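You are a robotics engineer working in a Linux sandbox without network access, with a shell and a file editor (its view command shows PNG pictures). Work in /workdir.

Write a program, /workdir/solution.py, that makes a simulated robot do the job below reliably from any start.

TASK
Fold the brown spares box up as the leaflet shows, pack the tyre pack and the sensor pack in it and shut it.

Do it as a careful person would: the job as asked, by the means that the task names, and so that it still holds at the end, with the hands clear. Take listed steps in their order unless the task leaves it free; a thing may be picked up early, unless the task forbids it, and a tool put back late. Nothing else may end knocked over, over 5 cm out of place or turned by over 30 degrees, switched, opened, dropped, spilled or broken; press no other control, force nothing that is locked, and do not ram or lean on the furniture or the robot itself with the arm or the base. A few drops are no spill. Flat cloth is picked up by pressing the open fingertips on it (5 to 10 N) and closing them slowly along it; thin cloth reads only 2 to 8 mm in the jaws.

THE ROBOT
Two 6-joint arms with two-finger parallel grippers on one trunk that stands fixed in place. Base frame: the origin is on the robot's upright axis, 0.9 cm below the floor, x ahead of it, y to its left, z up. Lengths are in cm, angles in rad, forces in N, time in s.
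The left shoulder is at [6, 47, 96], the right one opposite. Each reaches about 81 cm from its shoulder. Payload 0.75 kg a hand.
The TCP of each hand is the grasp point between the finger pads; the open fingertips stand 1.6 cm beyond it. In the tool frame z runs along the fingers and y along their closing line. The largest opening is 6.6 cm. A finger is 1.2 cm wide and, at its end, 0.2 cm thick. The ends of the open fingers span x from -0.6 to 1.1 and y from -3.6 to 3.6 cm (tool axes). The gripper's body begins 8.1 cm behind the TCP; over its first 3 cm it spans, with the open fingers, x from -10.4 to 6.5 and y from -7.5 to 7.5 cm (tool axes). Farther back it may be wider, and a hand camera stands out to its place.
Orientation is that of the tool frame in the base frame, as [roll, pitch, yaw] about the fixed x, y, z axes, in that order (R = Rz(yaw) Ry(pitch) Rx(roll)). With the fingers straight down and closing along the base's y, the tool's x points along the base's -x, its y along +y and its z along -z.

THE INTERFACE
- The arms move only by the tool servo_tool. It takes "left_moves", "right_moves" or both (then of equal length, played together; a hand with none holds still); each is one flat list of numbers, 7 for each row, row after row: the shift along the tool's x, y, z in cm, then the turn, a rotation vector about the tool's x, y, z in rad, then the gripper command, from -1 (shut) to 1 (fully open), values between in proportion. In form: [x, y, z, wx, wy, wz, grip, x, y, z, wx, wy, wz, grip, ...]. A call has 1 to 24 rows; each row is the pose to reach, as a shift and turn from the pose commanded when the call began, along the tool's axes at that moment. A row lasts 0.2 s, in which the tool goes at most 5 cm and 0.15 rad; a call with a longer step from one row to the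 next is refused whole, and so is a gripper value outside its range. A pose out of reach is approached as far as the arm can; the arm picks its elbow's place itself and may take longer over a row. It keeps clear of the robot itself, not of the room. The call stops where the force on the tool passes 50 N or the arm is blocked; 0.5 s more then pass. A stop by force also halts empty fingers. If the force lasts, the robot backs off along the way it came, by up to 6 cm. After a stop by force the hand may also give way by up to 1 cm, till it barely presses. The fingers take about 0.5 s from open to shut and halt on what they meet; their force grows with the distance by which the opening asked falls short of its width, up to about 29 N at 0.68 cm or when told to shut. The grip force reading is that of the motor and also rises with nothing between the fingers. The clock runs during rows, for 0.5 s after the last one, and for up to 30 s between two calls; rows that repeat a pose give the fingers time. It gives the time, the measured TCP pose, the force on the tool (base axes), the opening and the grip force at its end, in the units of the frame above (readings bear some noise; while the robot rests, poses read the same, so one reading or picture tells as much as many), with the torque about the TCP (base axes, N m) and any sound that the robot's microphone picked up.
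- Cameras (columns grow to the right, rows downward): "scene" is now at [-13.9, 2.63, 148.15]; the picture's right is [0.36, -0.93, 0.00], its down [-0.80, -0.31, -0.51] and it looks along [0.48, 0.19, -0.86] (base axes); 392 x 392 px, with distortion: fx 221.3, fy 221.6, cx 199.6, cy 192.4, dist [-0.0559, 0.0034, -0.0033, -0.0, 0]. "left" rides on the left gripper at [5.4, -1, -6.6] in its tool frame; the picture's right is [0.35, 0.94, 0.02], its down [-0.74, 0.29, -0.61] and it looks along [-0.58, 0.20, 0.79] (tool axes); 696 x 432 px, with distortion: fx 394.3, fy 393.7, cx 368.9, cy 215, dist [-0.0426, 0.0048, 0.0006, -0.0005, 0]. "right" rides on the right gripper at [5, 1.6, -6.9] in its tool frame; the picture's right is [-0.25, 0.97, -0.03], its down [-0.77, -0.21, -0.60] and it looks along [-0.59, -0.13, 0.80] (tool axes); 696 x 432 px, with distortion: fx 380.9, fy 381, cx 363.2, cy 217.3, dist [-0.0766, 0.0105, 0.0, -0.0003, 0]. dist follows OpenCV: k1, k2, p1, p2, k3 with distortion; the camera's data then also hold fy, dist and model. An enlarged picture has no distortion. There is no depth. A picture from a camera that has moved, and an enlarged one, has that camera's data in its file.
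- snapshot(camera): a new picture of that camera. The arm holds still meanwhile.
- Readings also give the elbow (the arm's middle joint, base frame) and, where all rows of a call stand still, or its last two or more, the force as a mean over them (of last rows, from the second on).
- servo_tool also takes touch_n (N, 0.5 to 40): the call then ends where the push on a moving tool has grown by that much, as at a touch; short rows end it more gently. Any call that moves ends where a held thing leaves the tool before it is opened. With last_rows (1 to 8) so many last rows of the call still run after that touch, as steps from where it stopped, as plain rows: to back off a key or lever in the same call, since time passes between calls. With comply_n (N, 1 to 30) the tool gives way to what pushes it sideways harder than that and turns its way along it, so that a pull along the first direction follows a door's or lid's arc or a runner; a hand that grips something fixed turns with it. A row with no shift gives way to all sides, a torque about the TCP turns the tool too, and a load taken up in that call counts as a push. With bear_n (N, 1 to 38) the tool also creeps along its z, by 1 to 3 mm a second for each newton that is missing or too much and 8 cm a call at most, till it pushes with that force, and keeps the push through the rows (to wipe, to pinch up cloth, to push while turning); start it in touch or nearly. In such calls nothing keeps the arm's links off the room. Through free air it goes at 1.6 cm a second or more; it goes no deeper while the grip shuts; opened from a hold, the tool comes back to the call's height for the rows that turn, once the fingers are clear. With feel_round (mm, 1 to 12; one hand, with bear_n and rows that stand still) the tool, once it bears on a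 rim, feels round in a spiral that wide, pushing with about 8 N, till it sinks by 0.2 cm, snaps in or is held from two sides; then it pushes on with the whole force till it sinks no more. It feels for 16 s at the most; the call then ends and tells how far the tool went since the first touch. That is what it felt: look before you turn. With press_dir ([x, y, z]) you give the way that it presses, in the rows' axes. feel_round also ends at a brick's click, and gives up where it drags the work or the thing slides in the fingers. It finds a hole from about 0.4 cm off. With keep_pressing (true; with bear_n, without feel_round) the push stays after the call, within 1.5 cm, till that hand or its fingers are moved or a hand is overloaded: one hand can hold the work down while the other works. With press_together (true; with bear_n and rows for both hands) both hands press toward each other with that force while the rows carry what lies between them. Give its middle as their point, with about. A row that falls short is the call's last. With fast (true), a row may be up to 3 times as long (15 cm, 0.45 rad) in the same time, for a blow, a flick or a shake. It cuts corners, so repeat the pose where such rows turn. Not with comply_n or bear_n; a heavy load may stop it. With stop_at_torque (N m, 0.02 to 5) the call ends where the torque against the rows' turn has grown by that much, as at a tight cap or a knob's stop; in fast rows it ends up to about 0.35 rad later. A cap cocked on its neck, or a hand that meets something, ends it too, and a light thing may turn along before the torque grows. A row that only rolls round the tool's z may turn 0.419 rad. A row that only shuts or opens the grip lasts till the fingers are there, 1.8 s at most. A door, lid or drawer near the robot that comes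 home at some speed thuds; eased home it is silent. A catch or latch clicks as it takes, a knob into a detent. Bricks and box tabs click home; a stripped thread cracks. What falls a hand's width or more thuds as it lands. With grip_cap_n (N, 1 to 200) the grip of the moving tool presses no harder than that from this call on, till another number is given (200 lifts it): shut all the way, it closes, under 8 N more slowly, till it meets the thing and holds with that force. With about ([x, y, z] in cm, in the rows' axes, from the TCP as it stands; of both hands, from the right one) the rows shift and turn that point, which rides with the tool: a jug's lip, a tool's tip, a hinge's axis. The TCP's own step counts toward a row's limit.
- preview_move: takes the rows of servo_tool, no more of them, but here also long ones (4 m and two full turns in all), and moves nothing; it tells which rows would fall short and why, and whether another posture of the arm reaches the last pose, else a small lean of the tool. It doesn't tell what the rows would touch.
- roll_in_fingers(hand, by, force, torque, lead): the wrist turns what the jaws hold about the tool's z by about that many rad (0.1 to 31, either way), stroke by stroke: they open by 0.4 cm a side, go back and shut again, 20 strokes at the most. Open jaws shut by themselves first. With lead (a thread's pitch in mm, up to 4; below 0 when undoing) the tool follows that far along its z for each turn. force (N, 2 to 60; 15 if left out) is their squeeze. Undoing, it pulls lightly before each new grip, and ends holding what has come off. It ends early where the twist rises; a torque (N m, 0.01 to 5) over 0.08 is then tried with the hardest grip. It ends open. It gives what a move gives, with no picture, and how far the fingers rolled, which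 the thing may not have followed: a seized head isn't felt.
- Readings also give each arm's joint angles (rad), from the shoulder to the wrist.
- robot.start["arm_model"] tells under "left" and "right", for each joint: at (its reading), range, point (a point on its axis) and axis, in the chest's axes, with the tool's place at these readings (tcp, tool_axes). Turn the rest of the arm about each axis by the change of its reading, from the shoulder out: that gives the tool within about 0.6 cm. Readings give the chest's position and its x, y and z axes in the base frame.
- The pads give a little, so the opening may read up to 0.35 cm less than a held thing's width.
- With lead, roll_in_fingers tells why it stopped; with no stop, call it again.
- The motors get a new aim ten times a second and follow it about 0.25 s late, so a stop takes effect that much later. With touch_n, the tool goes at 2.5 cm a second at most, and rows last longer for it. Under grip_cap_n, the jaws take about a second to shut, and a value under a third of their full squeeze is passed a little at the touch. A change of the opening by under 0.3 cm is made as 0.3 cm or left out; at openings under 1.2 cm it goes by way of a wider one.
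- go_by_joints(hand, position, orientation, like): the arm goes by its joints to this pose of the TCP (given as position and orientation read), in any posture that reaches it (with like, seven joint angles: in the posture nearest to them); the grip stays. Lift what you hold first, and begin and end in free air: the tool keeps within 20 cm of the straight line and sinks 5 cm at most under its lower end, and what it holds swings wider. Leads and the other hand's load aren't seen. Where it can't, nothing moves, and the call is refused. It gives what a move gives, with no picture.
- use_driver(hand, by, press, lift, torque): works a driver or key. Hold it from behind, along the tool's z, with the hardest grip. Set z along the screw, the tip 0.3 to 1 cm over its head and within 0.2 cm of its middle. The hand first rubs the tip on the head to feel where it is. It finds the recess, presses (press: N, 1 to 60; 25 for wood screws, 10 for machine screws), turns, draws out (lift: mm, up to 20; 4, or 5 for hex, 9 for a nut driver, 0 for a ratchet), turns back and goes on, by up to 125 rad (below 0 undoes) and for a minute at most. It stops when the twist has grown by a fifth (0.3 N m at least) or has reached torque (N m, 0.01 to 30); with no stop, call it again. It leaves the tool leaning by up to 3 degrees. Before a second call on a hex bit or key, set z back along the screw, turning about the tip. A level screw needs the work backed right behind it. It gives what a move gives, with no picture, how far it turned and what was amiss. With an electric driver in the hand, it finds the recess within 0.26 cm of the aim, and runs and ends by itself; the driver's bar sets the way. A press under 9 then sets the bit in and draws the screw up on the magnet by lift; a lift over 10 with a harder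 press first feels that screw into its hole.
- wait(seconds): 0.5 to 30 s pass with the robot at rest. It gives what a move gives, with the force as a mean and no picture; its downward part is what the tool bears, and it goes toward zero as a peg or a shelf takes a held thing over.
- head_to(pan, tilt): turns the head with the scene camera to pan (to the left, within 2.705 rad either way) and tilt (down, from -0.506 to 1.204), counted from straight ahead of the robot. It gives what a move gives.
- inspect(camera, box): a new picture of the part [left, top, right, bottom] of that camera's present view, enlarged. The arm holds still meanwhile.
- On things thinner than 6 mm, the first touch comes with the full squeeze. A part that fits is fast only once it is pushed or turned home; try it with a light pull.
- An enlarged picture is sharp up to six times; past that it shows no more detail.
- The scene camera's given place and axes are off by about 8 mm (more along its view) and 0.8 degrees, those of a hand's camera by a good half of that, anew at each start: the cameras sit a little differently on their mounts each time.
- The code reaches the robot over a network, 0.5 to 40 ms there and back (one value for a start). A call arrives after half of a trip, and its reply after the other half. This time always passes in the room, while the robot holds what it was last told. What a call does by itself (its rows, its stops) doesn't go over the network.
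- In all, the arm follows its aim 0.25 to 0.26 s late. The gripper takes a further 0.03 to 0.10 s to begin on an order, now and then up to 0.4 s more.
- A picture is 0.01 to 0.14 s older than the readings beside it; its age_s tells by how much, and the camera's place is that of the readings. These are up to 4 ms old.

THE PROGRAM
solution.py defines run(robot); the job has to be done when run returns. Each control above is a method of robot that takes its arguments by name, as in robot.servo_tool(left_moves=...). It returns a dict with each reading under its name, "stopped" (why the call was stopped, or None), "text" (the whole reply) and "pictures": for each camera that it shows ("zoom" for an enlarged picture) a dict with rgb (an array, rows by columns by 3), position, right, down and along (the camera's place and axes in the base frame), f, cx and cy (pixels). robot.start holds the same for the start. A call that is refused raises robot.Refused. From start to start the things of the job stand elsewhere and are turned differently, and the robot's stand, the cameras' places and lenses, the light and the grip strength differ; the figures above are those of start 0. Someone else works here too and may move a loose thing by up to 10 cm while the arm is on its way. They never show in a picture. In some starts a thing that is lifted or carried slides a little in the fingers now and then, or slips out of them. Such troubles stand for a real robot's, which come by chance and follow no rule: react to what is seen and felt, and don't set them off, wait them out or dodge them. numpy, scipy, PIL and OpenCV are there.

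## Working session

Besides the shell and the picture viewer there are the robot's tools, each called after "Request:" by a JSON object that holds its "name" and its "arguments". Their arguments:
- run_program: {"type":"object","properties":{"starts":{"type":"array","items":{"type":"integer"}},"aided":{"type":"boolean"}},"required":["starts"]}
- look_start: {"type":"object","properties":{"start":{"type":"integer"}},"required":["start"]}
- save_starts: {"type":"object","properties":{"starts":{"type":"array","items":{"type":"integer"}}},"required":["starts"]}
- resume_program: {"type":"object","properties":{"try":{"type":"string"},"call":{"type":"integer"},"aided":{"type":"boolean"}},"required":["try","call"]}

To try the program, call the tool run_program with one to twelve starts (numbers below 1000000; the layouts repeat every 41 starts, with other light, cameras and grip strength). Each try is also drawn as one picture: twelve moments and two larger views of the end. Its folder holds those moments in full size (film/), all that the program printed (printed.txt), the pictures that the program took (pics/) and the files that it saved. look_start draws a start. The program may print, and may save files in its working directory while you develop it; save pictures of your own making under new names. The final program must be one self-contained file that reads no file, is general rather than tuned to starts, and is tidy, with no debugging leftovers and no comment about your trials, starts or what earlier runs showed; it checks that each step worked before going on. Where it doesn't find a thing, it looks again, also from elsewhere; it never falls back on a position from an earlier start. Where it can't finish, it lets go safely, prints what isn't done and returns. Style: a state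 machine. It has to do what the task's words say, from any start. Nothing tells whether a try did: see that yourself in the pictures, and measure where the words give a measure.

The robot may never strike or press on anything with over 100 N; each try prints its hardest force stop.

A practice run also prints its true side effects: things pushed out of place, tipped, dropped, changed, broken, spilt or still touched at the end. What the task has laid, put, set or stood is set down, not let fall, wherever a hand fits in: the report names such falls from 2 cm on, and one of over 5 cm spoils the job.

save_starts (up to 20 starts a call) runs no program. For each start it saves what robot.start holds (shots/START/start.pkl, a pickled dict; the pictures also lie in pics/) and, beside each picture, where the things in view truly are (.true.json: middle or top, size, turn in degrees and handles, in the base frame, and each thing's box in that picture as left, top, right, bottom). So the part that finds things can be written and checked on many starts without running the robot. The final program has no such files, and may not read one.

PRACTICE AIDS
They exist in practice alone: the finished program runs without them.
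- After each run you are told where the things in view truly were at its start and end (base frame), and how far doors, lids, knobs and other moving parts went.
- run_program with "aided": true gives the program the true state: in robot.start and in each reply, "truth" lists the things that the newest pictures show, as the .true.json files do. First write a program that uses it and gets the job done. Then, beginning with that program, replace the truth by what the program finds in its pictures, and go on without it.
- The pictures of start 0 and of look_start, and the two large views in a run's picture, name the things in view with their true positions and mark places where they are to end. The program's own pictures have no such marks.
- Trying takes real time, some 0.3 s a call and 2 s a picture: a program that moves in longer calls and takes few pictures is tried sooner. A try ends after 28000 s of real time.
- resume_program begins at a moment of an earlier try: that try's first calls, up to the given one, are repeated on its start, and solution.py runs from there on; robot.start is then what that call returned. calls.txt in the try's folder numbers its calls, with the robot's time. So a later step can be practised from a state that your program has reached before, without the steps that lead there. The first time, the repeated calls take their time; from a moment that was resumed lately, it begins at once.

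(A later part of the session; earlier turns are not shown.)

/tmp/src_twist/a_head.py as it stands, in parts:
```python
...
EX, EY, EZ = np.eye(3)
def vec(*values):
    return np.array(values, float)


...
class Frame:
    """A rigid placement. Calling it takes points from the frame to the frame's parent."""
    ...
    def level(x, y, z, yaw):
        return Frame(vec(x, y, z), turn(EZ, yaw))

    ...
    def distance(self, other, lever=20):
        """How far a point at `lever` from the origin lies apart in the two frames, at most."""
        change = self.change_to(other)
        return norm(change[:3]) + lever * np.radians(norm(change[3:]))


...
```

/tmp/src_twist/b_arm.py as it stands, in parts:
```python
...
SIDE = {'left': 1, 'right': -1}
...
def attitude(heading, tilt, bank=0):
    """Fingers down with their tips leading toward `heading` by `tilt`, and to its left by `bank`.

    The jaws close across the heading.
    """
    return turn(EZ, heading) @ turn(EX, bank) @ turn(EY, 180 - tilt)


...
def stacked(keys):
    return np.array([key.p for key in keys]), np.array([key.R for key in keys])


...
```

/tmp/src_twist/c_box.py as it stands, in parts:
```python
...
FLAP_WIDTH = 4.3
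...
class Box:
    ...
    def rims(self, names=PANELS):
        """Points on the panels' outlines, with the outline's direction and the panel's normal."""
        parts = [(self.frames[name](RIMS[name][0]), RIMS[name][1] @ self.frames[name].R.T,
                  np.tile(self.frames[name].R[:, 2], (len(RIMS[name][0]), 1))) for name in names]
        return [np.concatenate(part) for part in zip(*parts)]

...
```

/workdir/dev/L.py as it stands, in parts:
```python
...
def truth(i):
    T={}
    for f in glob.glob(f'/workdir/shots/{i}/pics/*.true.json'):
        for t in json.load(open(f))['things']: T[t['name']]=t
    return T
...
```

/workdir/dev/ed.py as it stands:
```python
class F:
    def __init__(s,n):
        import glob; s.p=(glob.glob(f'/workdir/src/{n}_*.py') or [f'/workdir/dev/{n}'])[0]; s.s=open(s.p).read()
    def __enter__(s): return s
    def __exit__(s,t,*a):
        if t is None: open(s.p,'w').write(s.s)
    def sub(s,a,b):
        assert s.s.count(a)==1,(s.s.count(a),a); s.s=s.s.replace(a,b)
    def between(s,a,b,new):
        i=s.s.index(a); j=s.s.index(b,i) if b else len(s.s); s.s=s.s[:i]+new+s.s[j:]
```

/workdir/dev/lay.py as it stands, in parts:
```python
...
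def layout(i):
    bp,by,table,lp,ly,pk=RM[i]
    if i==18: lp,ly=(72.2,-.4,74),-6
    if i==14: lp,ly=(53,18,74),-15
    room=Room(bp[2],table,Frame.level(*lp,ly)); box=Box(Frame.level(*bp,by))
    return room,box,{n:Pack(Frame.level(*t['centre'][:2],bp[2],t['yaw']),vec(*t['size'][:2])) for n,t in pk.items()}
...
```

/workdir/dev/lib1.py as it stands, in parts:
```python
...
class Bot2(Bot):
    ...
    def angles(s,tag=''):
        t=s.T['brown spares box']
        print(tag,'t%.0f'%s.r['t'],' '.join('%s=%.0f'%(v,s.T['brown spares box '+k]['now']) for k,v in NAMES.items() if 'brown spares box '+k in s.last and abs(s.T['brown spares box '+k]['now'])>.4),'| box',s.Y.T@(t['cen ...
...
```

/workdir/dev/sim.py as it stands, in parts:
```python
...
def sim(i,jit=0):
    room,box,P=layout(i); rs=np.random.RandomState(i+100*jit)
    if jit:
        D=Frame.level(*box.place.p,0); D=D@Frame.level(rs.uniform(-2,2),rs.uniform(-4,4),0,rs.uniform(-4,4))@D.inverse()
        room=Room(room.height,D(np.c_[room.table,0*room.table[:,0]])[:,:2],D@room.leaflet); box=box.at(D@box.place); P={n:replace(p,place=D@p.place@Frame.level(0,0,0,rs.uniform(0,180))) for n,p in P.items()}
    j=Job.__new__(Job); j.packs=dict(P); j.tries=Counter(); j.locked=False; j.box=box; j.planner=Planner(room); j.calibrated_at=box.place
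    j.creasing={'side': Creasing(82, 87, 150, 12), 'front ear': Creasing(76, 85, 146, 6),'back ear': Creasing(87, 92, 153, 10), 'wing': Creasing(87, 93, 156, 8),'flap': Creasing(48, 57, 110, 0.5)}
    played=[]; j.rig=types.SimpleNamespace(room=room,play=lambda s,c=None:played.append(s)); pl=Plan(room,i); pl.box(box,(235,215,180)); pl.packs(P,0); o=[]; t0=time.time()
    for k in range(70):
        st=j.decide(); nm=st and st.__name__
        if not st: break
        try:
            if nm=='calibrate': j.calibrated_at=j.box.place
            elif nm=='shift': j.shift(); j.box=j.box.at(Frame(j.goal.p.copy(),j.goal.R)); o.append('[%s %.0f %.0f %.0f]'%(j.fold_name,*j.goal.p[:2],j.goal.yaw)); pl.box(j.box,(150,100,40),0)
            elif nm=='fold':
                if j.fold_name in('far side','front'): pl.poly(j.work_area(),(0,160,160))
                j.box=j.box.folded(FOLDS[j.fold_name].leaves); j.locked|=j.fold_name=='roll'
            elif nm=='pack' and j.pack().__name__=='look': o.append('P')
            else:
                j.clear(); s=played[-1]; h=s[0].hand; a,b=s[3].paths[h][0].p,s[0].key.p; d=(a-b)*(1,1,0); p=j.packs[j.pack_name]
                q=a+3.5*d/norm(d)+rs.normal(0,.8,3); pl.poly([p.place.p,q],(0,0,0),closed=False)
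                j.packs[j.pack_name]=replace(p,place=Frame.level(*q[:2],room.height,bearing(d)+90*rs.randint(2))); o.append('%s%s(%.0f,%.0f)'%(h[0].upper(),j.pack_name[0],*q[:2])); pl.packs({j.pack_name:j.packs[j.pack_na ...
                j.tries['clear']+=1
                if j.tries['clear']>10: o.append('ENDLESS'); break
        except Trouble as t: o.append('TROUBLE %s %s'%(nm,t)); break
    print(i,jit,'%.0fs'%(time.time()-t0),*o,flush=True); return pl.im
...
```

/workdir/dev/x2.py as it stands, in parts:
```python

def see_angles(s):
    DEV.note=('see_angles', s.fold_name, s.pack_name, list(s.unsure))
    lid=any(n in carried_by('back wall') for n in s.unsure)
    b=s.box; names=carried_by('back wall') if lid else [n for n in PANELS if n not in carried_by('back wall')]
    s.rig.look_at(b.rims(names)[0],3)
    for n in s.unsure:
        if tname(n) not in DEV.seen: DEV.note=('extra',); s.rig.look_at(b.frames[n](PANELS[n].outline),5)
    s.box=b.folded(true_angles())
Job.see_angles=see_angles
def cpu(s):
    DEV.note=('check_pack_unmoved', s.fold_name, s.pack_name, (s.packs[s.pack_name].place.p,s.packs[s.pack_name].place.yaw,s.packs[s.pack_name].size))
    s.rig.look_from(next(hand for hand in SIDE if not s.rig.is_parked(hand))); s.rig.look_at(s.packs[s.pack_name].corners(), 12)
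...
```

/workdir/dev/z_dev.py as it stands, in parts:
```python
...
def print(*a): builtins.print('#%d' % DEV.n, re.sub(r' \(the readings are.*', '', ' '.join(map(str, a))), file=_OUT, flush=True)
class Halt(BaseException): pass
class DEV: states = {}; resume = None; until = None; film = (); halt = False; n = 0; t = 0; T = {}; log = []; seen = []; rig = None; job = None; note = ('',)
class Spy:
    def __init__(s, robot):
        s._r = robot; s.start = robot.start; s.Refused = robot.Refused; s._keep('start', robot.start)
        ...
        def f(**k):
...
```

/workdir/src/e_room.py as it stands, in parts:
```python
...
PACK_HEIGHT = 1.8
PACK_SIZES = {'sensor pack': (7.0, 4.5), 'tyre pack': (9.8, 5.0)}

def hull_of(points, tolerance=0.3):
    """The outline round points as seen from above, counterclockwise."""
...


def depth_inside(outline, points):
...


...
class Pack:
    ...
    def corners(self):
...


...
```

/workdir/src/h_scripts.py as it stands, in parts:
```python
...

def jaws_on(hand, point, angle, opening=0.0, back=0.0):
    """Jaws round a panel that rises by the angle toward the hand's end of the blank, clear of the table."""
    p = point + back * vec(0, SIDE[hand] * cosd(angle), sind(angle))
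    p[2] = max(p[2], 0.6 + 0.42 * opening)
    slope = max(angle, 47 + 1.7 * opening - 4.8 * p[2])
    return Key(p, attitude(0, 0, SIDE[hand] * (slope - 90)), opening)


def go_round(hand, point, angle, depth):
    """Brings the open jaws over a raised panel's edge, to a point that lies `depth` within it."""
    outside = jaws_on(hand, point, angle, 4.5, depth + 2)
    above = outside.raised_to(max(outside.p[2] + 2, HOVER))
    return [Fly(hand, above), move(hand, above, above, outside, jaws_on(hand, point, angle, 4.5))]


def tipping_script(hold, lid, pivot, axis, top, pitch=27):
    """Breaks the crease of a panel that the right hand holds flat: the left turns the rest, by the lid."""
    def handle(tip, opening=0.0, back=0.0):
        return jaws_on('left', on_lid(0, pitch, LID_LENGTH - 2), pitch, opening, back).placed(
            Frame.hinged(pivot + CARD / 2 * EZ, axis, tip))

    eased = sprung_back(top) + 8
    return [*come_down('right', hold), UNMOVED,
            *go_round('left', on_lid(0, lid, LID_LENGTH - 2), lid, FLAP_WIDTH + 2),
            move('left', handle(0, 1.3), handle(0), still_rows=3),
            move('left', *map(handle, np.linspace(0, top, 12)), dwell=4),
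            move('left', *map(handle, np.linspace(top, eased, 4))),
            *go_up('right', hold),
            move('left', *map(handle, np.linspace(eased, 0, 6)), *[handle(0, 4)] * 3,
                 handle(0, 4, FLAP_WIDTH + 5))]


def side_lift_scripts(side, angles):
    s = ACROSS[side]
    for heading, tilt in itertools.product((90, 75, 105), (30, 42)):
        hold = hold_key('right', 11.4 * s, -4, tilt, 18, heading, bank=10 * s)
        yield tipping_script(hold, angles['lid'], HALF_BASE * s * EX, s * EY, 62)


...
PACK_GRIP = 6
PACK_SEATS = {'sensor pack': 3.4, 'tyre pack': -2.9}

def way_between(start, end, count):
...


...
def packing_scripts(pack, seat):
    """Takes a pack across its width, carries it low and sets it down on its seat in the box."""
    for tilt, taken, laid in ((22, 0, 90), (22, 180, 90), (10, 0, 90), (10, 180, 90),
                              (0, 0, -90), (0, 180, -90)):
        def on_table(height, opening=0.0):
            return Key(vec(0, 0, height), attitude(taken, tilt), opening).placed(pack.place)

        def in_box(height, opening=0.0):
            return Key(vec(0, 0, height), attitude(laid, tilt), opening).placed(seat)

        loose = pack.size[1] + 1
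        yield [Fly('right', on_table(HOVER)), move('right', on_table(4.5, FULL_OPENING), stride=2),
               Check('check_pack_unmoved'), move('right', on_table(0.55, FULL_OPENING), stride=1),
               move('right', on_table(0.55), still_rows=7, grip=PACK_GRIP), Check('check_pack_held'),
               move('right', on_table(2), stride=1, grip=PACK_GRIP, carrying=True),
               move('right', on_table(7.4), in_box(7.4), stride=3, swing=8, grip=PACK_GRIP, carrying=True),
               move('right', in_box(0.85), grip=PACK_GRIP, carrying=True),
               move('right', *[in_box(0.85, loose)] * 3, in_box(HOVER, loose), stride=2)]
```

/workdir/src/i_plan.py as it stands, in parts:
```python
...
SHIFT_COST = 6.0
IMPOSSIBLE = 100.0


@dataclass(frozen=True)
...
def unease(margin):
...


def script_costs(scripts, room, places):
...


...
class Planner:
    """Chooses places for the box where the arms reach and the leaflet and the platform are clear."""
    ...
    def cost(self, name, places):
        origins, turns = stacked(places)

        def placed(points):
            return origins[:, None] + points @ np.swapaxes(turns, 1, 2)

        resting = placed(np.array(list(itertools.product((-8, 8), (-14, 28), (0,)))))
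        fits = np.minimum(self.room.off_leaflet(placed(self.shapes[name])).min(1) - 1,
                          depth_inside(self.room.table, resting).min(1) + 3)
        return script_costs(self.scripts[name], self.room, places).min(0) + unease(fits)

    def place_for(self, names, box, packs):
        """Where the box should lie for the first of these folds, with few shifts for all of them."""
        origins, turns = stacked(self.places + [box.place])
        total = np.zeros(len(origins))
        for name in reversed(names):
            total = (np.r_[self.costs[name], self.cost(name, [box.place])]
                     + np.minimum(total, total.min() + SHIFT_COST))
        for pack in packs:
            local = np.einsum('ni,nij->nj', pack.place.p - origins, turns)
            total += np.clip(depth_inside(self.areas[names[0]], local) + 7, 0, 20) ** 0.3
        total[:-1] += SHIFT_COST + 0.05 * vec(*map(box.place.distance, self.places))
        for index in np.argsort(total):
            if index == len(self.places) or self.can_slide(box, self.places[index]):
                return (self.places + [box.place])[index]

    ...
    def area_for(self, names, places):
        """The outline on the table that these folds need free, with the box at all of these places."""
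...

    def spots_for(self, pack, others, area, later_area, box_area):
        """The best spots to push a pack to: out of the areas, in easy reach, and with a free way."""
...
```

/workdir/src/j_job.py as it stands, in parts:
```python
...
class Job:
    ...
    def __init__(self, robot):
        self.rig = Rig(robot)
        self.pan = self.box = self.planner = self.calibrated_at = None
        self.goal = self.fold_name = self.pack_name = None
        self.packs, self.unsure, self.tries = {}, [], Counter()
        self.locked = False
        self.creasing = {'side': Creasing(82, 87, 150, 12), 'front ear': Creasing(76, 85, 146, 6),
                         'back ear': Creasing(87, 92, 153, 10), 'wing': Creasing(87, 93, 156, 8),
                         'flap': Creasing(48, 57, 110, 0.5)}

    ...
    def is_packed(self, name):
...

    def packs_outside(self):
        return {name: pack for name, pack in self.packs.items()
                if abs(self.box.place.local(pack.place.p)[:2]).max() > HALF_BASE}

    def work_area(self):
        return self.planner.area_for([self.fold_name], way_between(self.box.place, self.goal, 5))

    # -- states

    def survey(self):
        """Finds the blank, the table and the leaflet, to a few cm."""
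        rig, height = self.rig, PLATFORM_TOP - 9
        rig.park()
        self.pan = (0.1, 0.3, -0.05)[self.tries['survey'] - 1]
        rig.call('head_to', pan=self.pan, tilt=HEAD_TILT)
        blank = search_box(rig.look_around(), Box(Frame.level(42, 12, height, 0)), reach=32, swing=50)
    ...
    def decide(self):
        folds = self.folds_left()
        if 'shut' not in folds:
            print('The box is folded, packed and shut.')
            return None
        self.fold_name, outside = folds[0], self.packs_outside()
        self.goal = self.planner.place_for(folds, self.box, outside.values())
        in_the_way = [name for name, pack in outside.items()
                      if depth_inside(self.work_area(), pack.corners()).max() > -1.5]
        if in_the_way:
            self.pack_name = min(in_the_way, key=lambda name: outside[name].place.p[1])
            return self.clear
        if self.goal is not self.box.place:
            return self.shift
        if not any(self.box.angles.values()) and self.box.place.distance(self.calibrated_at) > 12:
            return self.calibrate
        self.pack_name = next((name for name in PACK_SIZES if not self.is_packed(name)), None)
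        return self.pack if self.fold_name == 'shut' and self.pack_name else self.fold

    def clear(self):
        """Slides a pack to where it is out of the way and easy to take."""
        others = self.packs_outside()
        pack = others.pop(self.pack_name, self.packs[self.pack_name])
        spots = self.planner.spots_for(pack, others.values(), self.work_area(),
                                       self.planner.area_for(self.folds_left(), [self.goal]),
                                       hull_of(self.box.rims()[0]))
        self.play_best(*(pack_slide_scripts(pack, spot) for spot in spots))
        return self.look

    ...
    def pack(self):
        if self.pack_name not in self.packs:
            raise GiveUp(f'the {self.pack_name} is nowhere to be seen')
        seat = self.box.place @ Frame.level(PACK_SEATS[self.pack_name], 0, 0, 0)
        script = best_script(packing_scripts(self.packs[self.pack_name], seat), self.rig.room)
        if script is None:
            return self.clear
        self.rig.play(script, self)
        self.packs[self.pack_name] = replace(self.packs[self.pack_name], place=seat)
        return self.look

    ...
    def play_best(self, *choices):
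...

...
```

View /tmp/a.png

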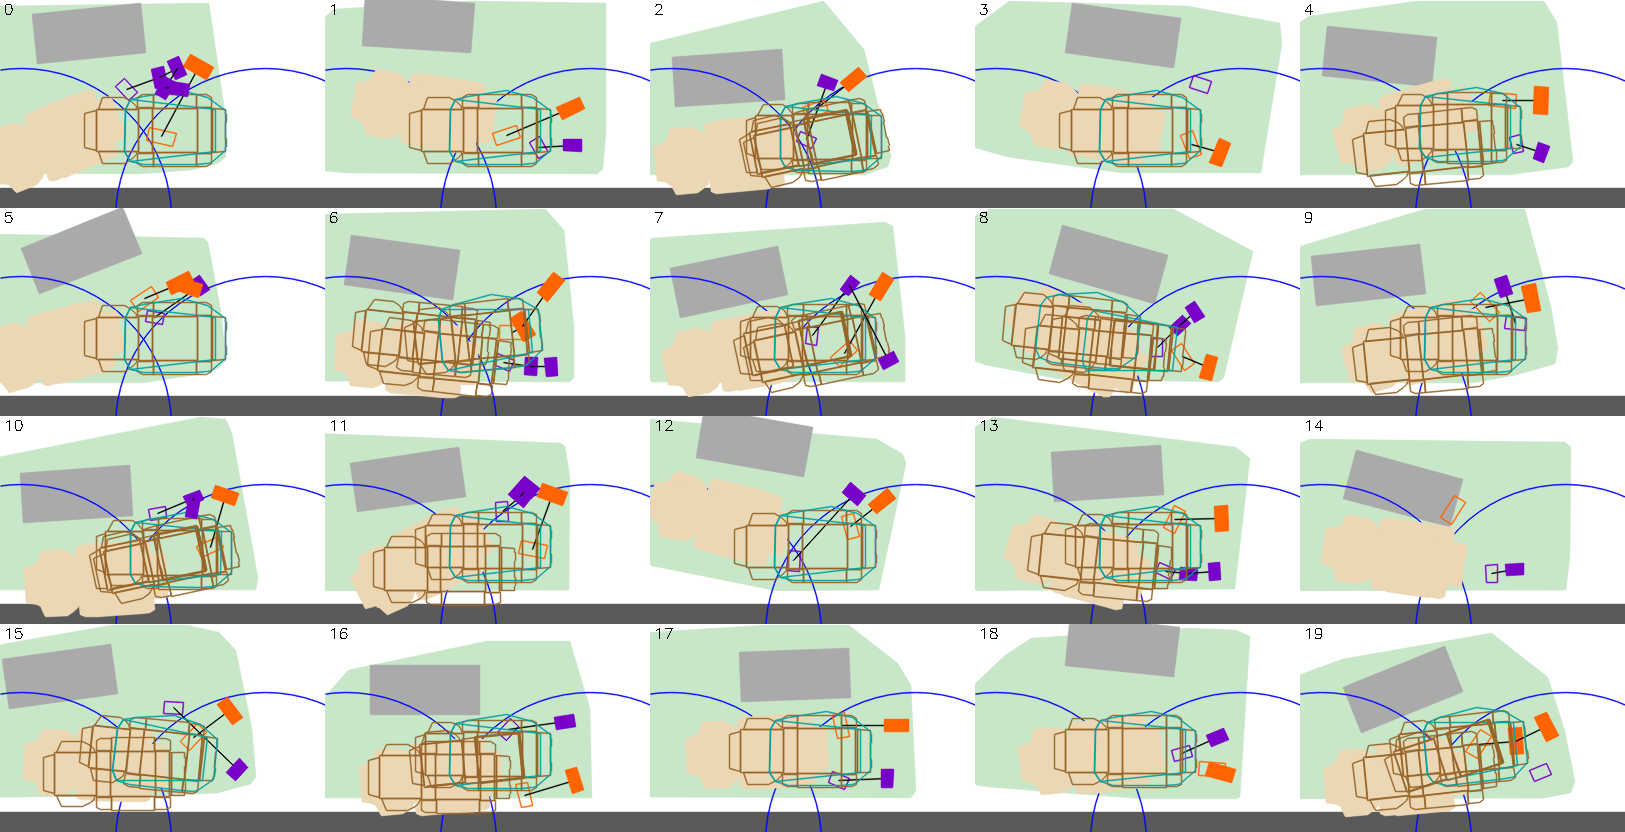

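```bash
cd /workdir; cat > /tmp/q.py <<'E'
import sys; sys.path.insert(0,'/workdir/dev')
from lay import *
for i in (14,55,2): print({n:(t['centre'],t['yaw']) for n,t in truth(i).items() if 'box ' not in n})
for i in (1,2):
  room,box,P=layout(i); pl=Planner(room); O=stacked(pl.places)[0]; tot=sum(pl.costs.values())
  for y in np.arange(-16,5,2):
    k=np.where(O[:,1]==y,tot,1e9).argmin(); print(y,O[k,0],round(pl.places[k].yaw),'%.1f'%tot[k],*['%s:%.1f'%(''.join(w[0] for w in n.split()),c[k]) for n,c in pl.costs.items() if c[k]>.3])
E
python3 /tmp/q.py
```

```text
{'brown spares box': ([35.5, 11.8, 73.5], -8.0), 'tyre pack': ([54.0, -3.7, 74.2], 147.0), 'sensor pack': ([29.5, -18.6, 74.2], -178.0)}
{'brown spares box': ([35.5, 11.8, 73.5], -8.0), 'tyre pack': ([54.0, -3.7, 74.2], 147.0), 'sensor pack': ([29.5, -18.6, 74.2], -178.0)}
{'brown spares box': ([30.7, 18.8, 75.0], 6.0), 'tyre pack': ([48.1, -8.4, 75.7], 109.0), 'sensor pack': ([36.5, -4.9, 75.8], 66.0)}
-16 37.5 0 135.6 nsl:4.0 fs:2.4 ns:5.6 nbe:2.3 nfe:0.3 fwl:1.7 nw:3.8 f:114.9
-14 38.75 0 10.7 nsl:1.4 ns:3.1 nbe:0.6 fwl:0.5 nw:1.2 f:3.7
-12 40.0 0 3.7 fsl:0.6 nsl:0.8 ns:1.1 f:0.3
-10 41.25 0 4.7 fsl:2.4 nsl:0.8 fbe:0.7
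-8 41.25 0 8.0 fsl:1.4 nsl:3.2 fbe:1.0 nw:1.9
-6 40.0 0 118.5 nsl:111.7 ns:0.8 fbe:1.2 nw:4.7
-4 37.5 -6 122.2 fsl:3.4 nsl:108.7 ns:3.1 nfe:1.1 nw:5.5
-2 37.5 -6 237.7 fsl:2.6 nsl:108.7 ns:3.1 nfe:1.1 nw:121.4
0 36.25 -6 272.9 nsl:117.1 ns:6.0 nfe:2.6 nw:144.1 fw:2.1
2 36.25 6 421.0 l:0.7 fsl:0.5 nsl:212.7 ns:5.7 nbe:2.6 f:4.1 nw:190.5 fw:3.2
4 36.25 -6 602.8 l:5.3 nsl:117.1 ns:6.0 nfe:2.6 ffe:1.2 f:119.8 nw:189.8 fw:159.4 s:1.5
-16 38.75 12 376.9 fsl:6.0 nsl:126.5 fs:2.2 ns:6.5 nbe:4.0 fwl:0.4 nw:121.9 fw:0.5 f:108.8
-14 38.75 6 269.7 l:1.3 fsl:139.6 nsl:3.6 ns:4.4 nbe:2.2 fbe:0.6 nw:111.2 fw:6.2
-12 37.5 12 268.9 fsl:2.6 nsl:136.5 ns:1.7 nbe:4.4 fbe:0.4 fwl:0.3 nw:122.8
-10 37.5 12 272.1 l:0.4 fsl:3.4 nsl:136.5 ns:1.7 nbe:4.4 fbe:0.7 fwl:1.0 r:0.8 nw:122.8 f:0.3
-8 37.5 12 276.8 l:0.6 fsl:4.0 nsl:136.5 ns:1.7 nbe:4.4 fbe:1.9 fwl:1.4 r:1.8 nw:122.8 f:0.8 bw:0.4 s:0.5
-6 37.5 12 300.3 l:2.3 fsl:6.2 nsl:152.0 ns:1.7 nbe:4.4 fbe:4.0 fwl:1.5 r:2.5 nw:122.8 f:1.1 bw:0.8 s:1.0
-4 37.5 12 325.2 l:2.7 fsl:7.3 nsl:174.6 fs:0.9 ns:1.7 nbe:4.4 fbe:3.7 fwl:1.5 r:2.1 nw:122.8 f:1.0 bw:1.0 s:1.1
-2 37.5 12 352.0 l:4.5 fsl:9.9 nsl:199.6 fs:1.9 ns:1.7 nbe:4.4 fbe:1.7 nfe:0.4 ffe:0.4 fwl:1.0 r:1.1 nw:122.8 f:0.7 bw:0.8 s:0.9
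0 36.25 6 489.3 l:2.2 fsl:126.4 nsl:216.6 ns:5.7 nbe:2.6 nw:132.8 fw:2.4
2 36.25 6 555.6 l:3.1 fsl:128.3 nsl:226.1 fs:1.0 ns:5.7 nbe:2.6 f:2.2 nw:182.5 fw:3.4
4 32.5 6 718.9 l:1.0 fsl:4.2 nsl:277.5 fs:0.9 ns:116.9 nbe:119.3 fbe:1.0 nfe:2.5 ffe:1.0 fwl:0.8 f:2.5 r:0.8 l:0.8 nw:183.3 fw:4.2 f:0.8 bw:0.8 s:0.8
```

```bash
cd /workdir; cat > /tmp/e.py <<'E'
import sys; sys.path.insert(0,'/workdir/dev')
from ed import F
with F('e') as f:
    f.sub("{'sensor pack': (7.0, 4.5), 'tyre pack': (9.8, 5.0)}","{'tyre pack': (9.8, 5.0), 'sensor pack': (7.0, 4.5)}")
with F('h') as f:
    f.sub("def jaws_on(hand, point, angle, opening=0.0, back=0.0):","def jaws_on(hand, point, angle, opening=0.0, back=0.0, skew=0):")
    f.sub("attitude(0, 0, SIDE[hand] * (slope - 90))","attitude(0, skew, SIDE[hand] * (slope - 90))")
    f.sub("def go_round(hand, point, angle, depth):","def go_round(hand, point, angle, depth, skew=0):")
    f.sub("4.5, depth + 2)","4.5, depth + 2, skew)")
    f.sub("jaws_on(hand, point, angle, 4.5))]","jaws_on(hand, point, angle, 4.5, 0, skew))]")
    f.sub("top, pitch=27):","top, pitch=27, skew=0):")
    f.sub("pitch, opening, back).placed(","pitch, opening, back, skew).placed(")
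    f.sub("lid, FLAP_WIDTH + 2),","lid, FLAP_WIDTH + 2, skew),")
    f.sub("for heading, tilt in itertools.product((90, 75, 105), (30, 42)):","for skew, heading, tilt in itertools.product((0, 18 * s), (90, 75, 105), (30, 42)):")
    f.sub("s * EY, 62)","s * EY, 62, skew=skew)")
    f.sub("{'sensor pack': 3.4, 'tyre pack': -2.9}","{'tyre pack': Frame.level(-2.9, 0, 0, 90), 'sensor pack': Frame.level(3.4, 0, 0, 90)}")
    f.sub('''((22, 0, 90), (22, 180, 90), (10, 0, 90), (10, 180, 90),
                              (0, 0, -90), (0, 180, -90)):''','''((22, 0, 0), (22, 180, 0), (10, 0, 0), (10, 180, 0), (0, 0, 180), (0, 180, 180)):''')
with F('i') as f:
    f.between("        origins, turns = stacked(self.places + [box.place])","        for index in np.argsort","""        origins, turns = stacked(self.places + [box.place])
        total, arrival = np.zeros(len(origins)), np.full(len(origins), SHIFT_COST)
        for name in reversed(names):
            total = (np.r_[self.costs[name], self.cost(name, [box.place])]
                     + np.minimum(total, total.min() + SHIFT_COST))
        total[:-1] += SHIFT_COST + 0.03 * vec(*map(box.place.distance, self.places))
""")
    f.sub("total, arrival = np.zeros(len(origins)), np.full(len(origins), SHIFT_COST)","total = np.zeros(len(origins))")
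    f.sub("def place_for(self, names, box, packs):","def place_for(self, names, box):")
    f.sub('''        return script_costs(self.scripts[name], self.room, places).min(0) + unease(fits)
''','''        front = placed(self.shapes[name][:, 1].min() * EY)[:, 0]
        crowding = 0.1 * np.maximum(PACK_ROOM - depth_inside(self.room.table, front), 0)
        return script_costs(self.scripts[name], self.room, places).min(0) + unease(fits) + crowding
''')
    f.sub("IMPOSSIBLE = 100.0\n","IMPOSSIBLE = 100.0\nPACK_ROOM = 12.0\n")
with F('j') as f:
    f.between("    def work_area(self):","    # -- states","")
    f.sub("self.goal = self.fold_name = self.pack_name = None","self.goal = self.work_area = self.later_area = self.fold_name = self.pack_name = None")
    f.between("        self.fold_name, outside = folds[0]","    def clear(self):",'''        self.fold_name, outside = folds[0], self.packs_outside()
        self.pack_name = next((name for name in PACK_SIZES if not self.is_packed(name)), None)
        if self.fold_name == 'shut' and self.pack_name:
            self.work_area = self.later_area = hull_of(self.box.rims()[0])
            return self.pack
        self.goal = self.planner.place_for(folds, self.box)
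        self.work_area = self.planner.area_for(folds[:1], way_between(self.box.place, self.goal, 5))
        self.later_area = self.planner.area_for(folds[:-1] or folds, [self.goal])
        in_the_way = [name for name, pack in outside.items()
                      if depth_inside(self.work_area, pack.corners()).max() > -1.5]
        if in_the_way:
            self.pack_name = min(in_the_way, key=lambda name: outside[name].place.p[1])
            return self.clear
        if self.goal is not self.box.place:
            return self.shift
        if not any(self.box.angles.values()) and self.box.place.distance(self.calibrated_at) > 12:
            return self.calibrate
        return self.fold

''')
    f.between("        spots = self.planner.spots_for(","        self.play_best(*(pack_slide",'''        spots = self.planner.spots_for(pack, others.values(), self.work_area, self.later_area,
                                       hull_of(self.box.rims()[0]))
''')
    f.sub("self.box.place @ Frame.level(PACK_SEATS[self.pack_name], 0, 0, 0)","self.box.place @ PACK_SEATS[self.pack_name]")
with F('sim.py') as f: f.sub("j.work_area()","j.work_area")
E
python3 /tmp/e.py; dev/rs - - "DEV.halt=True; DEV.until=lambda s:True" x2.py
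```

```text
(no output)
```

Request:
{"name": "run_program", "arguments": {"starts": [41,43,46,48,49,51,52,53,55,56,57,60], "aided": true}}

```text
start 41: the program ran to its end; ended at 99 s after 84 calls; force stops 0; side effects: none; picture: runs/082_start41/film.png
truly, at the start (base frame, cm): brown spares box middle [38.1, 27.9, 75.1], turned 22.0 degrees; tyre pack middle [37.5, -6.9, 75.9], turned -103.0 degrees; brown spares box inside top [38.0, 28.0, 75.2], turned 22.0 degrees; sensor pack middle [55.8, 6.5, 75.9], turned 43.0 degrees; brown spares box right side middle [48.6, 32.1, 75.1], turned to -0.0 degrees (shut 90.0, open 0.0); brown spares box back wall middle [33.8, 38.4, 75.1], turned to -0.0 degrees (shut 90.0, open 0.0); brown spares box right back ear middle [44.4, 42.5, 75.1], turned to 0.0 degrees (shut 90.0, open 0.0); brown spares box front wall middle [42.3, 17.3, 75.1], turned to -0.0 degrees (shut 90.0, open 0.0); brown spares box right front ear middle [52.7, 21.6, 75.1], turned to -0.0 degrees (shut 90.0, open 0.0); brown spares box wall top middle [43.4, 14.6, 75.1], turned to -0.0 degrees (shut 90.0, open 0.0); brown spares box left side middle [27.6, 23.6, 75.1], turned to 0.0 degrees (shut 90.0, open 0.0); brown spares box inner wall middle [44.5, 11.8, 75.1], turned to -0.0 degrees (shut 90.0, open 0.0); brown spares box left back ear middle [23.4, 34.1, 75.1], turned to 0.0 degrees (shut 90.0, open 0.0); brown spares box left front ear middle [31.8, 13.2, 75.1], turned to -0.0 degrees (shut 90.0, open 0.0); brown spares box lid middle [29.8, 48.4, 75.1], turned to 0.0 degrees (shut 90.0, open 0.0); brown spares box right lid wing middle [39.2, 52.5, 75.1], turned to 0.0 degrees (shut 90.0, open 0.0)
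truly, at the end (base frame, cm): brown spares box middle [38.1, 27.9, 75.1], turned 22.0 degrees; tyre pack middle [37.5, -6.9, 75.9], turned -103.0 degrees; brown spares box inside top [38.0, 28.0, 75.2], turned 22.0 degrees; sensor pack middle [55.8, 6.5, 75.9], turned 43.0 degrees; brown spares box lid middle [29.8, 48.4, 75.1], turned to 0.0 degrees (shut 90.0, open 0.0); brown spares box right lid wing middle [39.2, 52.5, 75.1], turned to 0.0 degrees (shut 90.0, open 0.0); brown spares box lid flap middle [26.0, 58.0, 75.1], turned to 0.0 degrees (shut 90.0, open 0.0); brown spares box back wall middle [33.8, 38.4, 75.1], turned to -0.0 degrees (shut 90.0, open 0.0); brown spares box left lid wing middle [20.2, 44.9, 75.1], turned to 0.0 degrees (shut 90.0, open 0.0); brown spares box right back ear middle [44.4, 42.5, 75.1], turned to 0.0 degrees (shut 90.0, open 0.0); brown spares box left back ear middle [23.4, 34.1, 75.1], turned to 0.0 degrees (shut 90.0, open 0.0); brown spares box right side middle [48.6, 32.1, 75.1], turned to -0.0 degrees (shut 90.0, open 0.0); brown spares box left side middle [27.6, 23.6, 75.1], turned to 0.0 degrees (shut 90.0, open 0.0); brown spares box front wall middle [42.3, 17.3, 75.1], turned to -0.0 degrees (shut 90.0, open 0.0); brown spares box right front ear middle [52.7, 21.6, 75.1], turned to -0.0 degrees (shut 90.0, open 0.0); brown spares box left front ear middle [31.8, 13.2, 75.1], turned to -0.0 degrees (shut 90.0, open 0.0)
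truly, parts that move: brown spares box right side turns from 90 (shut) to 0 (open) degrees: -0 at the start, -0 to -0 on the way, -0 at the end; brown spares box back wall turns from 90 (shut) to 0 (open) degrees: -0 at the start, -0 to -0 on the way, -0 at the end; brown spares box right back ear turns from 90 (shut) to 0 (open) degrees: 0 at the start, 0 to 0 on the way, 0 at the end; brown spares box front wall turns from 90 (shut) to 0 (open) degrees: -0 at the start, -0 to -0 on the way, -0 at the end; brown spares box right front ear turns from 90 (shut) to 0 (open) degrees: -0 at the start, -0 to -0 on the way, -0 at the end; brown spares box wall top turns from 90 (shut) to 0 (open) degrees: -0 at the start, -0 to -0 on the way, -0 at the end; brown spares box left side turns from 90 (shut) to 0 (open) degrees: 0 at the start, 0 to 0 on the way, 0 at the end; brown spares box inner wall turns from 90 (shut) to 0 (open) degrees: -0 at the start, -0 to -0 on the way, -0 at the end

start 43: the program ran to its end; ended at 103 s after 84 calls; force stops 0; side effects: none; picture: runs/082_start43/film.png
truly, at the start (base frame, cm): brown spares box middle [30.7, 18.8, 75.0], turned 6.0 degrees; tyre pack middle [48.1, -8.4, 75.7], turned 109.0 degrees; brown spares box inside top [30.7, 18.9, 75.2], turned 6.0 degrees; sensor pack middle [36.5, -4.9, 75.8], turned 66.0 degrees; brown spares box inner wall middle [32.5, 1.6, 75.0], turned to -0.0 degrees (shut 90.0, open 0.0); brown spares box wall top middle [32.2, 4.5, 75.0], turned to -0.0 degrees (shut 90.0, open 0.0); brown spares box front wall middle [31.9, 7.5, 75.0], turned to -0.0 degrees (shut 90.0, open 0.0); brown spares box back wall middle [29.6, 30.0, 75.0], turned to -0.0 degrees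 (shut 90.0, open 0.0); brown spares box right back ear middle [40.8, 31.1, 75.0], turned to 0.0 degrees (shut 90.0, open 0.0); brown spares box right front ear middle [43.1, 8.7, 75.0], turned to -0.0 degrees (shut 90.0, open 0.0); brown spares box lid middle [28.4, 40.8, 75.0], turned to 0.0 degrees (shut 90.0, open 0.0); brown spares box right side middle [42.0, 19.9, 75.0], turned to -0.0 degrees (shut 90.0, open 0.0); brown spares box right lid wing middle [38.6, 42.2, 75.0], turned to 0.0 degrees (shut 90.0, open 0.0); spares box leaflet middle [60.7, 25.9, 88.1], turned -86.0 degrees; brown spares box lid flap middle [27.4, 51.0, 75.0], turned to 0.0 degrees (shut 90.0, open 0.0)
truly, at the end (base frame, cm): brown spares box middle [30.7, 18.8, 75.0], turned 6.0 degrees; tyre pack middle [48.1, -8.4, 75.7], turned 109.0 degrees; brown spares box inside top [30.7, 18.9, 75.2], turned 6.0 degrees; sensor pack middle [36.5, -4.9, 75.8], turned 66.0 degrees; brown spares box lid flap middle [27.4, 51.0, 75.0], turned to 0.0 degrees (shut 90.0, open 0.0); brown spares box lid middle [28.4, 40.8, 75.0], turned to 0.0 degrees (shut 90.0, open 0.0); brown spares box right lid wing middle [38.6, 42.2, 75.0], turned to 0.0 degrees (shut 90.0, open 0.0); brown spares box left lid wing middle [18.2, 40.0, 75.0], turned to 0.0 degrees (shut 90.0, open 0.0); brown spares box back wall middle [29.6, 30.0, 75.0], turned to -0.0 degrees (shut 90.0, open 0.0); brown spares box right back ear middle [40.8, 31.1, 75.0], turned to 0.0 degrees (shut 90.0, open 0.0); brown spares box left back ear middle [18.3, 28.8, 75.0], turned to 0.0 degrees (shut 90.0, open 0.0); brown spares box right side middle [42.0, 19.9, 75.0], turned to -0.0 degrees (shut 90.0, open 0.0); spares box leaflet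 middle [60.7, 25.9, 88.1], turned -86.0 degrees; brown spares box left side middle [19.5, 17.6, 75.0], turned to -0.0 degrees (shut 90.0, open 0.0)
truly, parts that move: brown spares box inner wall turns from 90 (shut) to 0 (open) degrees: -0 at the start, -0 to -0 on the way, -0 at the end; brown spares box wall top turns from 90 (shut) to 0 (open) degrees: -0 at the start, -0 to -0 on the way, -0 at the end; brown spares box front wall turns from 90 (shut) to 0 (open) degrees: -0 at the start, -0 to -0 on the way, -0 at the end; brown spares box back wall turns from 90 (shut) to 0 (open) degrees: -0 at the start, -0 to -0 on the way, -0 at the end; brown spares box right back ear turns from 90 (shut) to 0 (open) degrees: 0 at the start, 0 to 0 on the way, 0 at the end; brown spares box right front ear turns from 90 (shut) to 0 (open) degrees: -0 at the start, -0 to -0 on the way, -0 at the end; brown spares box lid turns from 90 (shut) to 0 (open) degrees: 0 at the start, 0 to 0 on the way, 0 at the end; brown spares box right side turns from 90 (shut) to 0 (open) degrees: -0 at the start, -0 to -0 on the way, -0 at the end

start 46: the program ran to its end; ended at 88 s after 82 calls; force stops 0; side effects: none; picture: runs/082_start46/film.png
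truly, at the start (base frame, cm): brown spares box middle [38.3, 27.9, 74.4], turned 14.0 degrees; tyre pack middle [55.2, -0.5, 75.1], turned -55.0 degrees; brown spares box inside top [38.2, 28.1, 74.6], turned 14.0 degrees; sensor pack middle [48.1, -4.3, 75.1], turned 80.0 degrees; brown spares box back wall middle [35.5, 38.9, 74.4], turned to -0.0 degrees (shut 90.0, open 0.0); brown spares box right back ear middle [46.5, 41.6, 74.4], turned to 0.0 degrees (shut 90.0, open 0.0); brown spares box right side middle [49.3, 30.6, 74.4], turned to -0.0 degrees (shut 90.0, open 0.0); brown spares box lid middle [32.9, 49.4, 74.4], turned to 0.0 degrees (shut 90.0, open 0.0); brown spares box right lid wing middle [42.8, 52.2, 74.4], turned to 0.0 degrees (shut 90.0, open 0.0); brown spares box left back ear middle [24.6, 36.1, 74.4], turned to 0.0 degrees (shut 90.0, open 0.0); brown spares box left side middle [27.3, 25.2, 74.4], turned to -0.0 degrees (shut 90.0, open 0.0); brown spares box front wall middle [41.0, 16.9, 74.4], turned to -0.0 degrees (shut 90.0, open 0.0); brown spares box right front ear middle [51.9, 19.7, 74.4], turned to -0.0 degrees (shut 90.0, open 0.0); brown spares box wall top middle [41.7, 14.0, 74.4], turned to -0.0 degrees (shut 90.0, open 0.0); brown spares box left lid wing middle [22.9, 47.3, 74.4], turned to 0.0 degrees (shut 90.0, open 0.0); brown spares box left front ear middle [30.0, 14.3, 74.4], turned to -0.0 degrees (shut 90.0, open 0.0)
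truly, at the end (base frame, cm): brown spares box middle [38.3, 27.9, 74.4], turned 14.0 degrees; tyre pack middle [55.2, -0.5, 75.1], turned -55.0 degrees; brown spares box inside top [38.2, 28.1, 74.6], turned 14.0 degrees; sensor pack middle [48.1, -4.3, 75.1], turned 80.0 degrees; brown spares box lid middle [32.9, 49.4, 74.4], turned to 0.0 degrees (shut 90.0, open 0.0); brown spares box left lid wing middle [22.9, 47.3, 74.4], turned to 0.0 degrees (shut 90.0, open 0.0); brown spares box lid flap middle [30.5, 59.4, 74.4], turned to 0.0 degrees (shut 90.0, open 0.0); brown spares box back wall middle [35.5, 38.9, 74.4], turned to -0.0 degrees (shut 90.0, open 0.0); brown spares box right lid wing middle [42.8, 52.2, 74.4], turned to 0.0 degrees (shut 90.0, open 0.0); brown spares box left back ear middle [24.6, 36.1, 74.4], turned to 0.0 degrees (shut 90.0, open 0.0); brown spares box right back ear middle [46.5, 41.6, 74.4], turned to 0.0 degrees (shut 90.0, open 0.0); brown spares box left side middle [27.3, 25.2, 74.4], turned to -0.0 degrees (shut 90.0, open 0.0); brown spares box right side middle [49.3, 30.6, 74.4], turned to -0.0 degrees (shut 90.0, open 0.0); brown spares box front wall middle [41.0, 16.9, 74.4], turned to -0.0 degrees (shut 90.0, open 0.0); brown spares box left front ear middle [30.0, 14.3, 74.4], turned to -0.0 degrees (shut 90.0, open 0.0); brown spares box right front ear middle [51.9, 19.7, 74.4], turned to -0.0 degrees (shut 90.0, open 0.0)
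truly, parts that move: brown spares box back wall turns from 90 (shut) to 0 (open) degrees: -0 at the start, -0 to -0 on the way, -0 at the end; brown spares box right back ear turns from 90 (shut) to 0 (open) degrees: 0 at the start, 0 to 0 on the way, 0 at the end; brown spares box right side turns from 90 (shut) to 0 (open) degrees: -0 at the start, -0 to -0 on the way, -0 at the end; brown spares box lid turns from 90 (shut) to 0 (open) degrees: 0 at the start, 0 to 0 on the way, 0 at the end; brown spares box right lid wing turns from 90 (shut) to 0 (open) degrees: 0 at the start, 0 to 0 on the way, 0 at the end; brown spares box left back ear turns from 90 (shut) to 0 (open) degrees: 0 at the start, 0 to 0 on the way, 0 at the end; brown spares box left side turns from 90 (shut) to 0 (open) degrees: -0 at the start, -0 to -0 on the way, -0 at the end; brown spares box front wall turns from 90 (shut) to 0 (open) degrees: -0 at the start, -0 to -0 on the way, -0 at the end

start 48: the program ran to its end; ended at 99 s after 87 calls; force stops 0; side effects: none; picture: runs/082_start48/film.png
truly, at the start (base frame, cm): brown spares box middle [35.3, 15.5, 74.2], turned 11.0 degrees; tyre pack middle [34.1, -19.6, 74.9], turned 132.0 degrees; brown spares box inside top [35.2, 15.7, 74.4], turned 11.0 degrees; sensor pack middle [41.0, -7.2, 75.0], turned -6.0 degrees; brown spares box inner wall middle [38.5, -1.5, 74.2], turned to -0.0 degrees (shut 90.0, open 0.0); spares box leaflet middle [61.4, 24.3, 87.4], turned -74.0 degrees; brown spares box right back ear middle [44.3, 28.6, 74.2], turned to 0.0 degrees (shut 90.0, open 0.0); brown spares box wall top middle [37.9, 1.4, 74.2], turned to -0.0 degrees (shut 90.0, open 0.0); brown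 spares box back wall middle [33.1, 26.6, 74.2], turned to -0.0 degrees (shut 90.0, open 0.0); brown spares box right lid wing middle [41.2, 39.5, 74.2], turned to 0.0 degrees (shut 90.0, open 0.0); brown spares box front wall middle [37.4, 4.4, 74.2], turned to -0.0 degrees (shut 90.0, open 0.0); brown spares box right side middle [46.4, 17.6, 74.2], turned to -0.0 degrees (shut 90.0, open 0.0); brown spares box left front ear middle [26.2, 2.3, 74.2], turned to -0.0 degrees (shut 90.0, open 0.0); brown spares box lid middle [31.1, 37.2, 74.2], turned to 0.0 degrees (shut 90.0, open 0.0); brown spares box right front ear middle [48.5, 6.5, 74.2], turned to -0.0 degrees (shut 90.0, open 0.0); brown spares box left back ear middle [22.1, 24.4, 74.2], turned to 0.0 degrees (shut 90.0, open 0.0)
truly, at the end (base frame, cm): brown spares box middle [35.3, 15.5, 74.2], turned 11.0 degrees; tyre pack middle [34.1, -19.6, 74.9], turned 132.0 degrees; brown spares box inside top [35.2, 15.7, 74.4], turned 11.0 degrees; sensor pack middle [41.0, -7.2, 75.0], turned -6.0 degrees; brown spares box lid flap middle [29.2, 47.4, 74.2], turned to 0.0 degrees (shut 90.0, open 0.0); brown spares box lid middle [31.1, 37.2, 74.2], turned to 0.0 degrees (shut 90.0, open 0.0); brown spares box right lid wing middle [41.2, 39.5, 74.2], turned to 0.0 degrees (shut 90.0, open 0.0); brown spares box left lid wing middle [21.0, 35.7, 74.2], turned to 0.0 degrees (shut 90.0, open 0.0); brown spares box back wall middle [33.1, 26.6, 74.2], turned to -0.0 degrees (shut 90.0, open 0.0); brown spares box right back ear middle [44.3, 28.6, 74.2], turned to 0.0 degrees (shut 90.0, open 0.0); brown spares box left back ear middle [22.1, 24.4, 74.2], turned to 0.0 degrees (shut 90.0, open 0.0); spares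 box leaflet middle [61.4, 24.3, 87.4], turned -74.0 degrees; brown spares box right side middle [46.4, 17.6, 74.2], turned to -0.0 degrees (shut 90.0, open 0.0)
truly, parts that move: brown spares box inner wall turns from 90 (shut) to 0 (open) degrees: -0 at the start, -0 to -0 on the way, -0 at the end; brown spares box right back ear turns from 90 (shut) to 0 (open) degrees: 0 at the start, 0 to 0 on the way, 0 at the end; brown spares box wall top turns from 90 (shut) to 0 (open) degrees: -0 at the start, -0 to -0 on the way, -0 at the end; brown spares box back wall turns from 90 (shut) to 0 (open) degrees: -0 at the start, -0 to -0 on the way, -0 at the end; brown spares box right lid wing turns from 90 (shut) to 0 (open) degrees: 0 at the start, 0 to 0 on the way, 0 at the end; brown spares box front wall turns from 90 (shut) to 0 (open) degrees: -0 at the start, -0 to -0 on the way, -0 at the end; brown spares box right side turns from 90 (shut) to 0 (open) degrees: -0 at the start, -0 to -0 on the way, -0 at the end; brown spares box left front ear turns from 90 (shut) to 0 (open) degrees: -0 at the start, -0 to -0 on the way, -0 at the end

start 49: the program ran to its end; ended at 106 s after 87 calls; force stops 0; side effects: none; picture: runs/082_start49/film.png
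truly, at the start (base frame, cm): brown spares box middle [35.6, 9.8, 74.6], turned -29.0 degrees; tyre pack middle [33.0, -24.8, 75.4], turned -146.0 degrees; brown spares box inside top [35.7, 10.0, 74.8], turned -29.0 degrees; sensor pack middle [36.4, -14.9, 75.4], turned -180.0 degrees; brown spares box front wall middle [30.1, -0.1, 74.6], turned to -0.0 degrees (shut 90.0, open 0.0); brown spares box right side middle [45.5, 4.3, 74.6], turned to -0.0 degrees (shut 90.0, open 0.0); brown spares box wall top middle [28.6, -2.7, 74.6], turned to -0.0 degrees (shut 90.0, open 0.0); brown spares box left side middle [25.7, 15.4, 74.6], turned to -0.0 degrees (shut 90.0, open 0.0); brown spares box right front ear middle [40.0, -5.5, 74.6], turned to -0.0 degrees (shut 90.0, open 0.0); brown spares box inner wall middle [27.2, -5.2, 74.6], turned to -0.0 degrees (shut 90.0, open 0.0); brown spares box back wall middle [41.1, 19.7, 74.6], turned to -0.0 degrees (shut 90.0, open 0.0); brown spares box right back ear middle [50.9, 14.1, 74.6], turned to 0.0 degrees (shut 90.0, open 0.0); brown spares box left back ear middle [31.2, 25.2, 74.6], turned to 0.0 degrees (shut 90.0, open 0.0); brown spares box lid middle [46.4, 29.1, 74.6], turned to 0.0 degrees (shut 90.0, open 0.0); spares box leaflet middle [66.6, 1.8, 87.8], turned -104.0 degrees; brown spares box right lid wing middle [55.5, 24.4, 74.6], turned to 0.0 degrees (shut 90.0, open 0.0)
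truly, at the end (base frame, cm): brown spares box middle [35.6, 9.8, 74.6], turned -29.0 degrees; tyre pack middle [33.0, -24.8, 75.4], turned -146.0 degrees; brown spares box inside top [35.7, 10.0, 74.8], turned -29.0 degrees; sensor pack middle [36.4, -14.9, 75.4], turned -180.0 degrees; brown spares box left lid wing middle [37.6, 34.5, 74.6], turned to 0.0 degrees (shut 90.0, open 0.0); brown spares box lid flap middle [51.4, 38.2, 74.6], turned to 0.0 degrees (shut 90.0, open 0.0); brown spares box left back ear middle [31.2, 25.2, 74.6], turned to 0.0 degrees (shut 90.0, open 0.0); brown spares box lid middle [46.4, 29.1, 74.6], turned to 0.0 degrees (shut 90.0, open 0.0); brown spares box back wall middle [41.1, 19.7, 74.6], turned to -0.0 degrees (shut 90.0, open 0.0); brown spares box left side middle [25.7, 15.4, 74.6], turned to -0.0 degrees (shut 90.0, open 0.0); brown spares box right lid wing middle [55.5, 24.4, 74.6], turned to 0.0 degrees (shut 90.0, open 0.0)
truly, parts that move: brown spares box front wall turns from 90 (shut) to 0 (open) degrees: -0 at the start, -0 to -0 on the way, -0 at the end; brown spares box right side turns from 90 (shut) to 0 (open) degrees: -0 at the start, -0 to -0 on the way, -0 at the end; brown spares box wall top turns from 90 (shut) to 0 (open) degrees: -0 at the start, -0 to -0 on the way, -0 at the end; brown spares box left side turns from 90 (shut) to 0 (open) degrees: -0 at the start, -0 to -0 on the way, -0 at the end; brown spares box right front ear turns from 90 (shut) to 0 (open) degrees: -0 at the start, -0 to -0 on the way, -0 at the end; brown spares box inner wall turns from 90 (shut) to 0 (open) degrees: -0 at the start, -0 to -0 on the way, -0 at the end; brown spares box back wall turns from 90 (shut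) to 0 (open) degrees: -0 at the start, -0 to -0 on the way, -0 at the end; brown spares box right back ear turns from 90 (shut) to 0 (open) degrees: 0 at the start, 0 to 0 on the way, 0 at the end

start 51: the program ran to its end; ended at 82 s after 76 calls; force stops 0; side effects: none; picture: runs/082_start51/film.png
truly, at the start (base frame, cm): brown spares box middle [27.5, 10.9, 73.6], turned 4.0 degrees; tyre pack middle [39.8, -25.6, 74.3], turned -67.0 degrees; brown spares box inside top [27.5, 11.1, 73.7], turned 4.0 degrees; sensor pack middle [52.7, -5.4, 74.4], turned 99.0 degrees; brown spares box inner wall middle [28.8, -6.3, 73.6], turned to -0.0 degrees (shut 90.0, open 0.0); brown spares box wall top middle [28.6, -3.4, 73.6], turned to -0.0 degrees (shut 90.0, open 0.0); brown spares box front wall middle [28.4, -0.4, 73.6], turned to -0.0 degrees (shut 90.0, open 0.0); brown spares box right front ear middle [39.6, 0.5, 73.6], turned to -0.0 degrees (shut 90.0, open 0.0); brown spares box right side middle [38.8, 11.8, 73.6], turned to -0.0 degrees (shut 90.0, open 0.0); brown spares box back wall middle [26.7, 22.2, 73.6], turned to -0.0 degrees (shut 90.0, open 0.0); brown spares box right back ear middle [37.9, 23.0, 73.6], turned to 0.0 degrees (shut 90.0, open 0.0); brown spares box lid middle [25.9, 33.0, 73.6], turned to 0.0 degrees (shut 90.0, open 0.0); brown spares box left lid wing middle [15.6, 32.5, 73.6], turned to 0.0 degrees (shut 90.0, open 0.0); brown spares box right lid wing middle [36.1, 34.1, 73.6], turned to 0.0 degrees (shut 90.0, open 0.0); spares box leaflet middle [59.6, 25.7, 86.7], turned -85.0 degrees
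truly, at the end (base frame, cm): brown spares box middle [27.5, 10.9, 73.6], turned 4.0 degrees; tyre pack middle [39.8, -25.6, 74.3], turned -67.0 degrees; brown spares box inside top [27.5, 11.1, 73.7], turned 4.0 degrees; sensor pack middle [52.7, -5.4, 74.4], turned 99.0 degrees; brown spares box lid flap middle [25.1, 43.3, 73.6], turned to 0.0 degrees (shut 90.0, open 0.0); brown spares box right lid wing middle [36.1, 34.1, 73.6], turned to 0.0 degrees (shut 90.0, open 0.0); brown spares box lid middle [25.9, 33.0, 73.6], turned to 0.0 degrees (shut 90.0, open 0.0); brown spares box left lid wing middle [15.6, 32.5, 73.6], turned to 0.0 degrees (shut 90.0, open 0.0); brown spares box right back ear middle [37.9, 23.0, 73.6], turned to 0.0 degrees (shut 90.0, open 0.0); brown spares box back wall middle [26.7, 22.2, 73.6], turned to -0.0 degrees (shut 90.0, open 0.0); spares box leaflet middle [59.6, 25.7, 86.7], turned -85.0 degrees; brown spares box left back ear middle [15.4, 21.3, 73.6], turned to 0.0 degrees (shut 90.0, open 0.0)
truly, parts that move: brown spares box inner wall turns from 90 (shut) to 0 (open) degrees: -0 at the start, -0 to -0 on the way, -0 at the end; brown spares box wall top turns from 90 (shut) to 0 (open) degrees: -0 at the start, -0 to -0 on the way, -0 at the end; brown spares box front wall turns from 90 (shut) to 0 (open) degrees: -0 at the start, -0 to -0 on the way, -0 at the end; brown spares box right front ear turns from 90 (shut) to 0 (open) degrees: -0 at the start, -0 to -0 on the way, -0 at the end; brown spares box right side turns from 90 (shut) to 0 (open) degrees: -0 at the start, -0 to -0 on the way, -0 at the end; brown spares box back wall turns from 90 (shut) to 0 (open) degrees: -0 at the start, -0 to -0 on the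 way, -0 at the end; brown spares box right back ear turns from 90 (shut) to 0 (open) degrees: 0 at the start, 0 to 0 on the way, 0 at the end; brown spares box lid turns from 90 (shut) to 0 (open) degrees: 0 at the start, 0 to 0 on the way, 0 at the end

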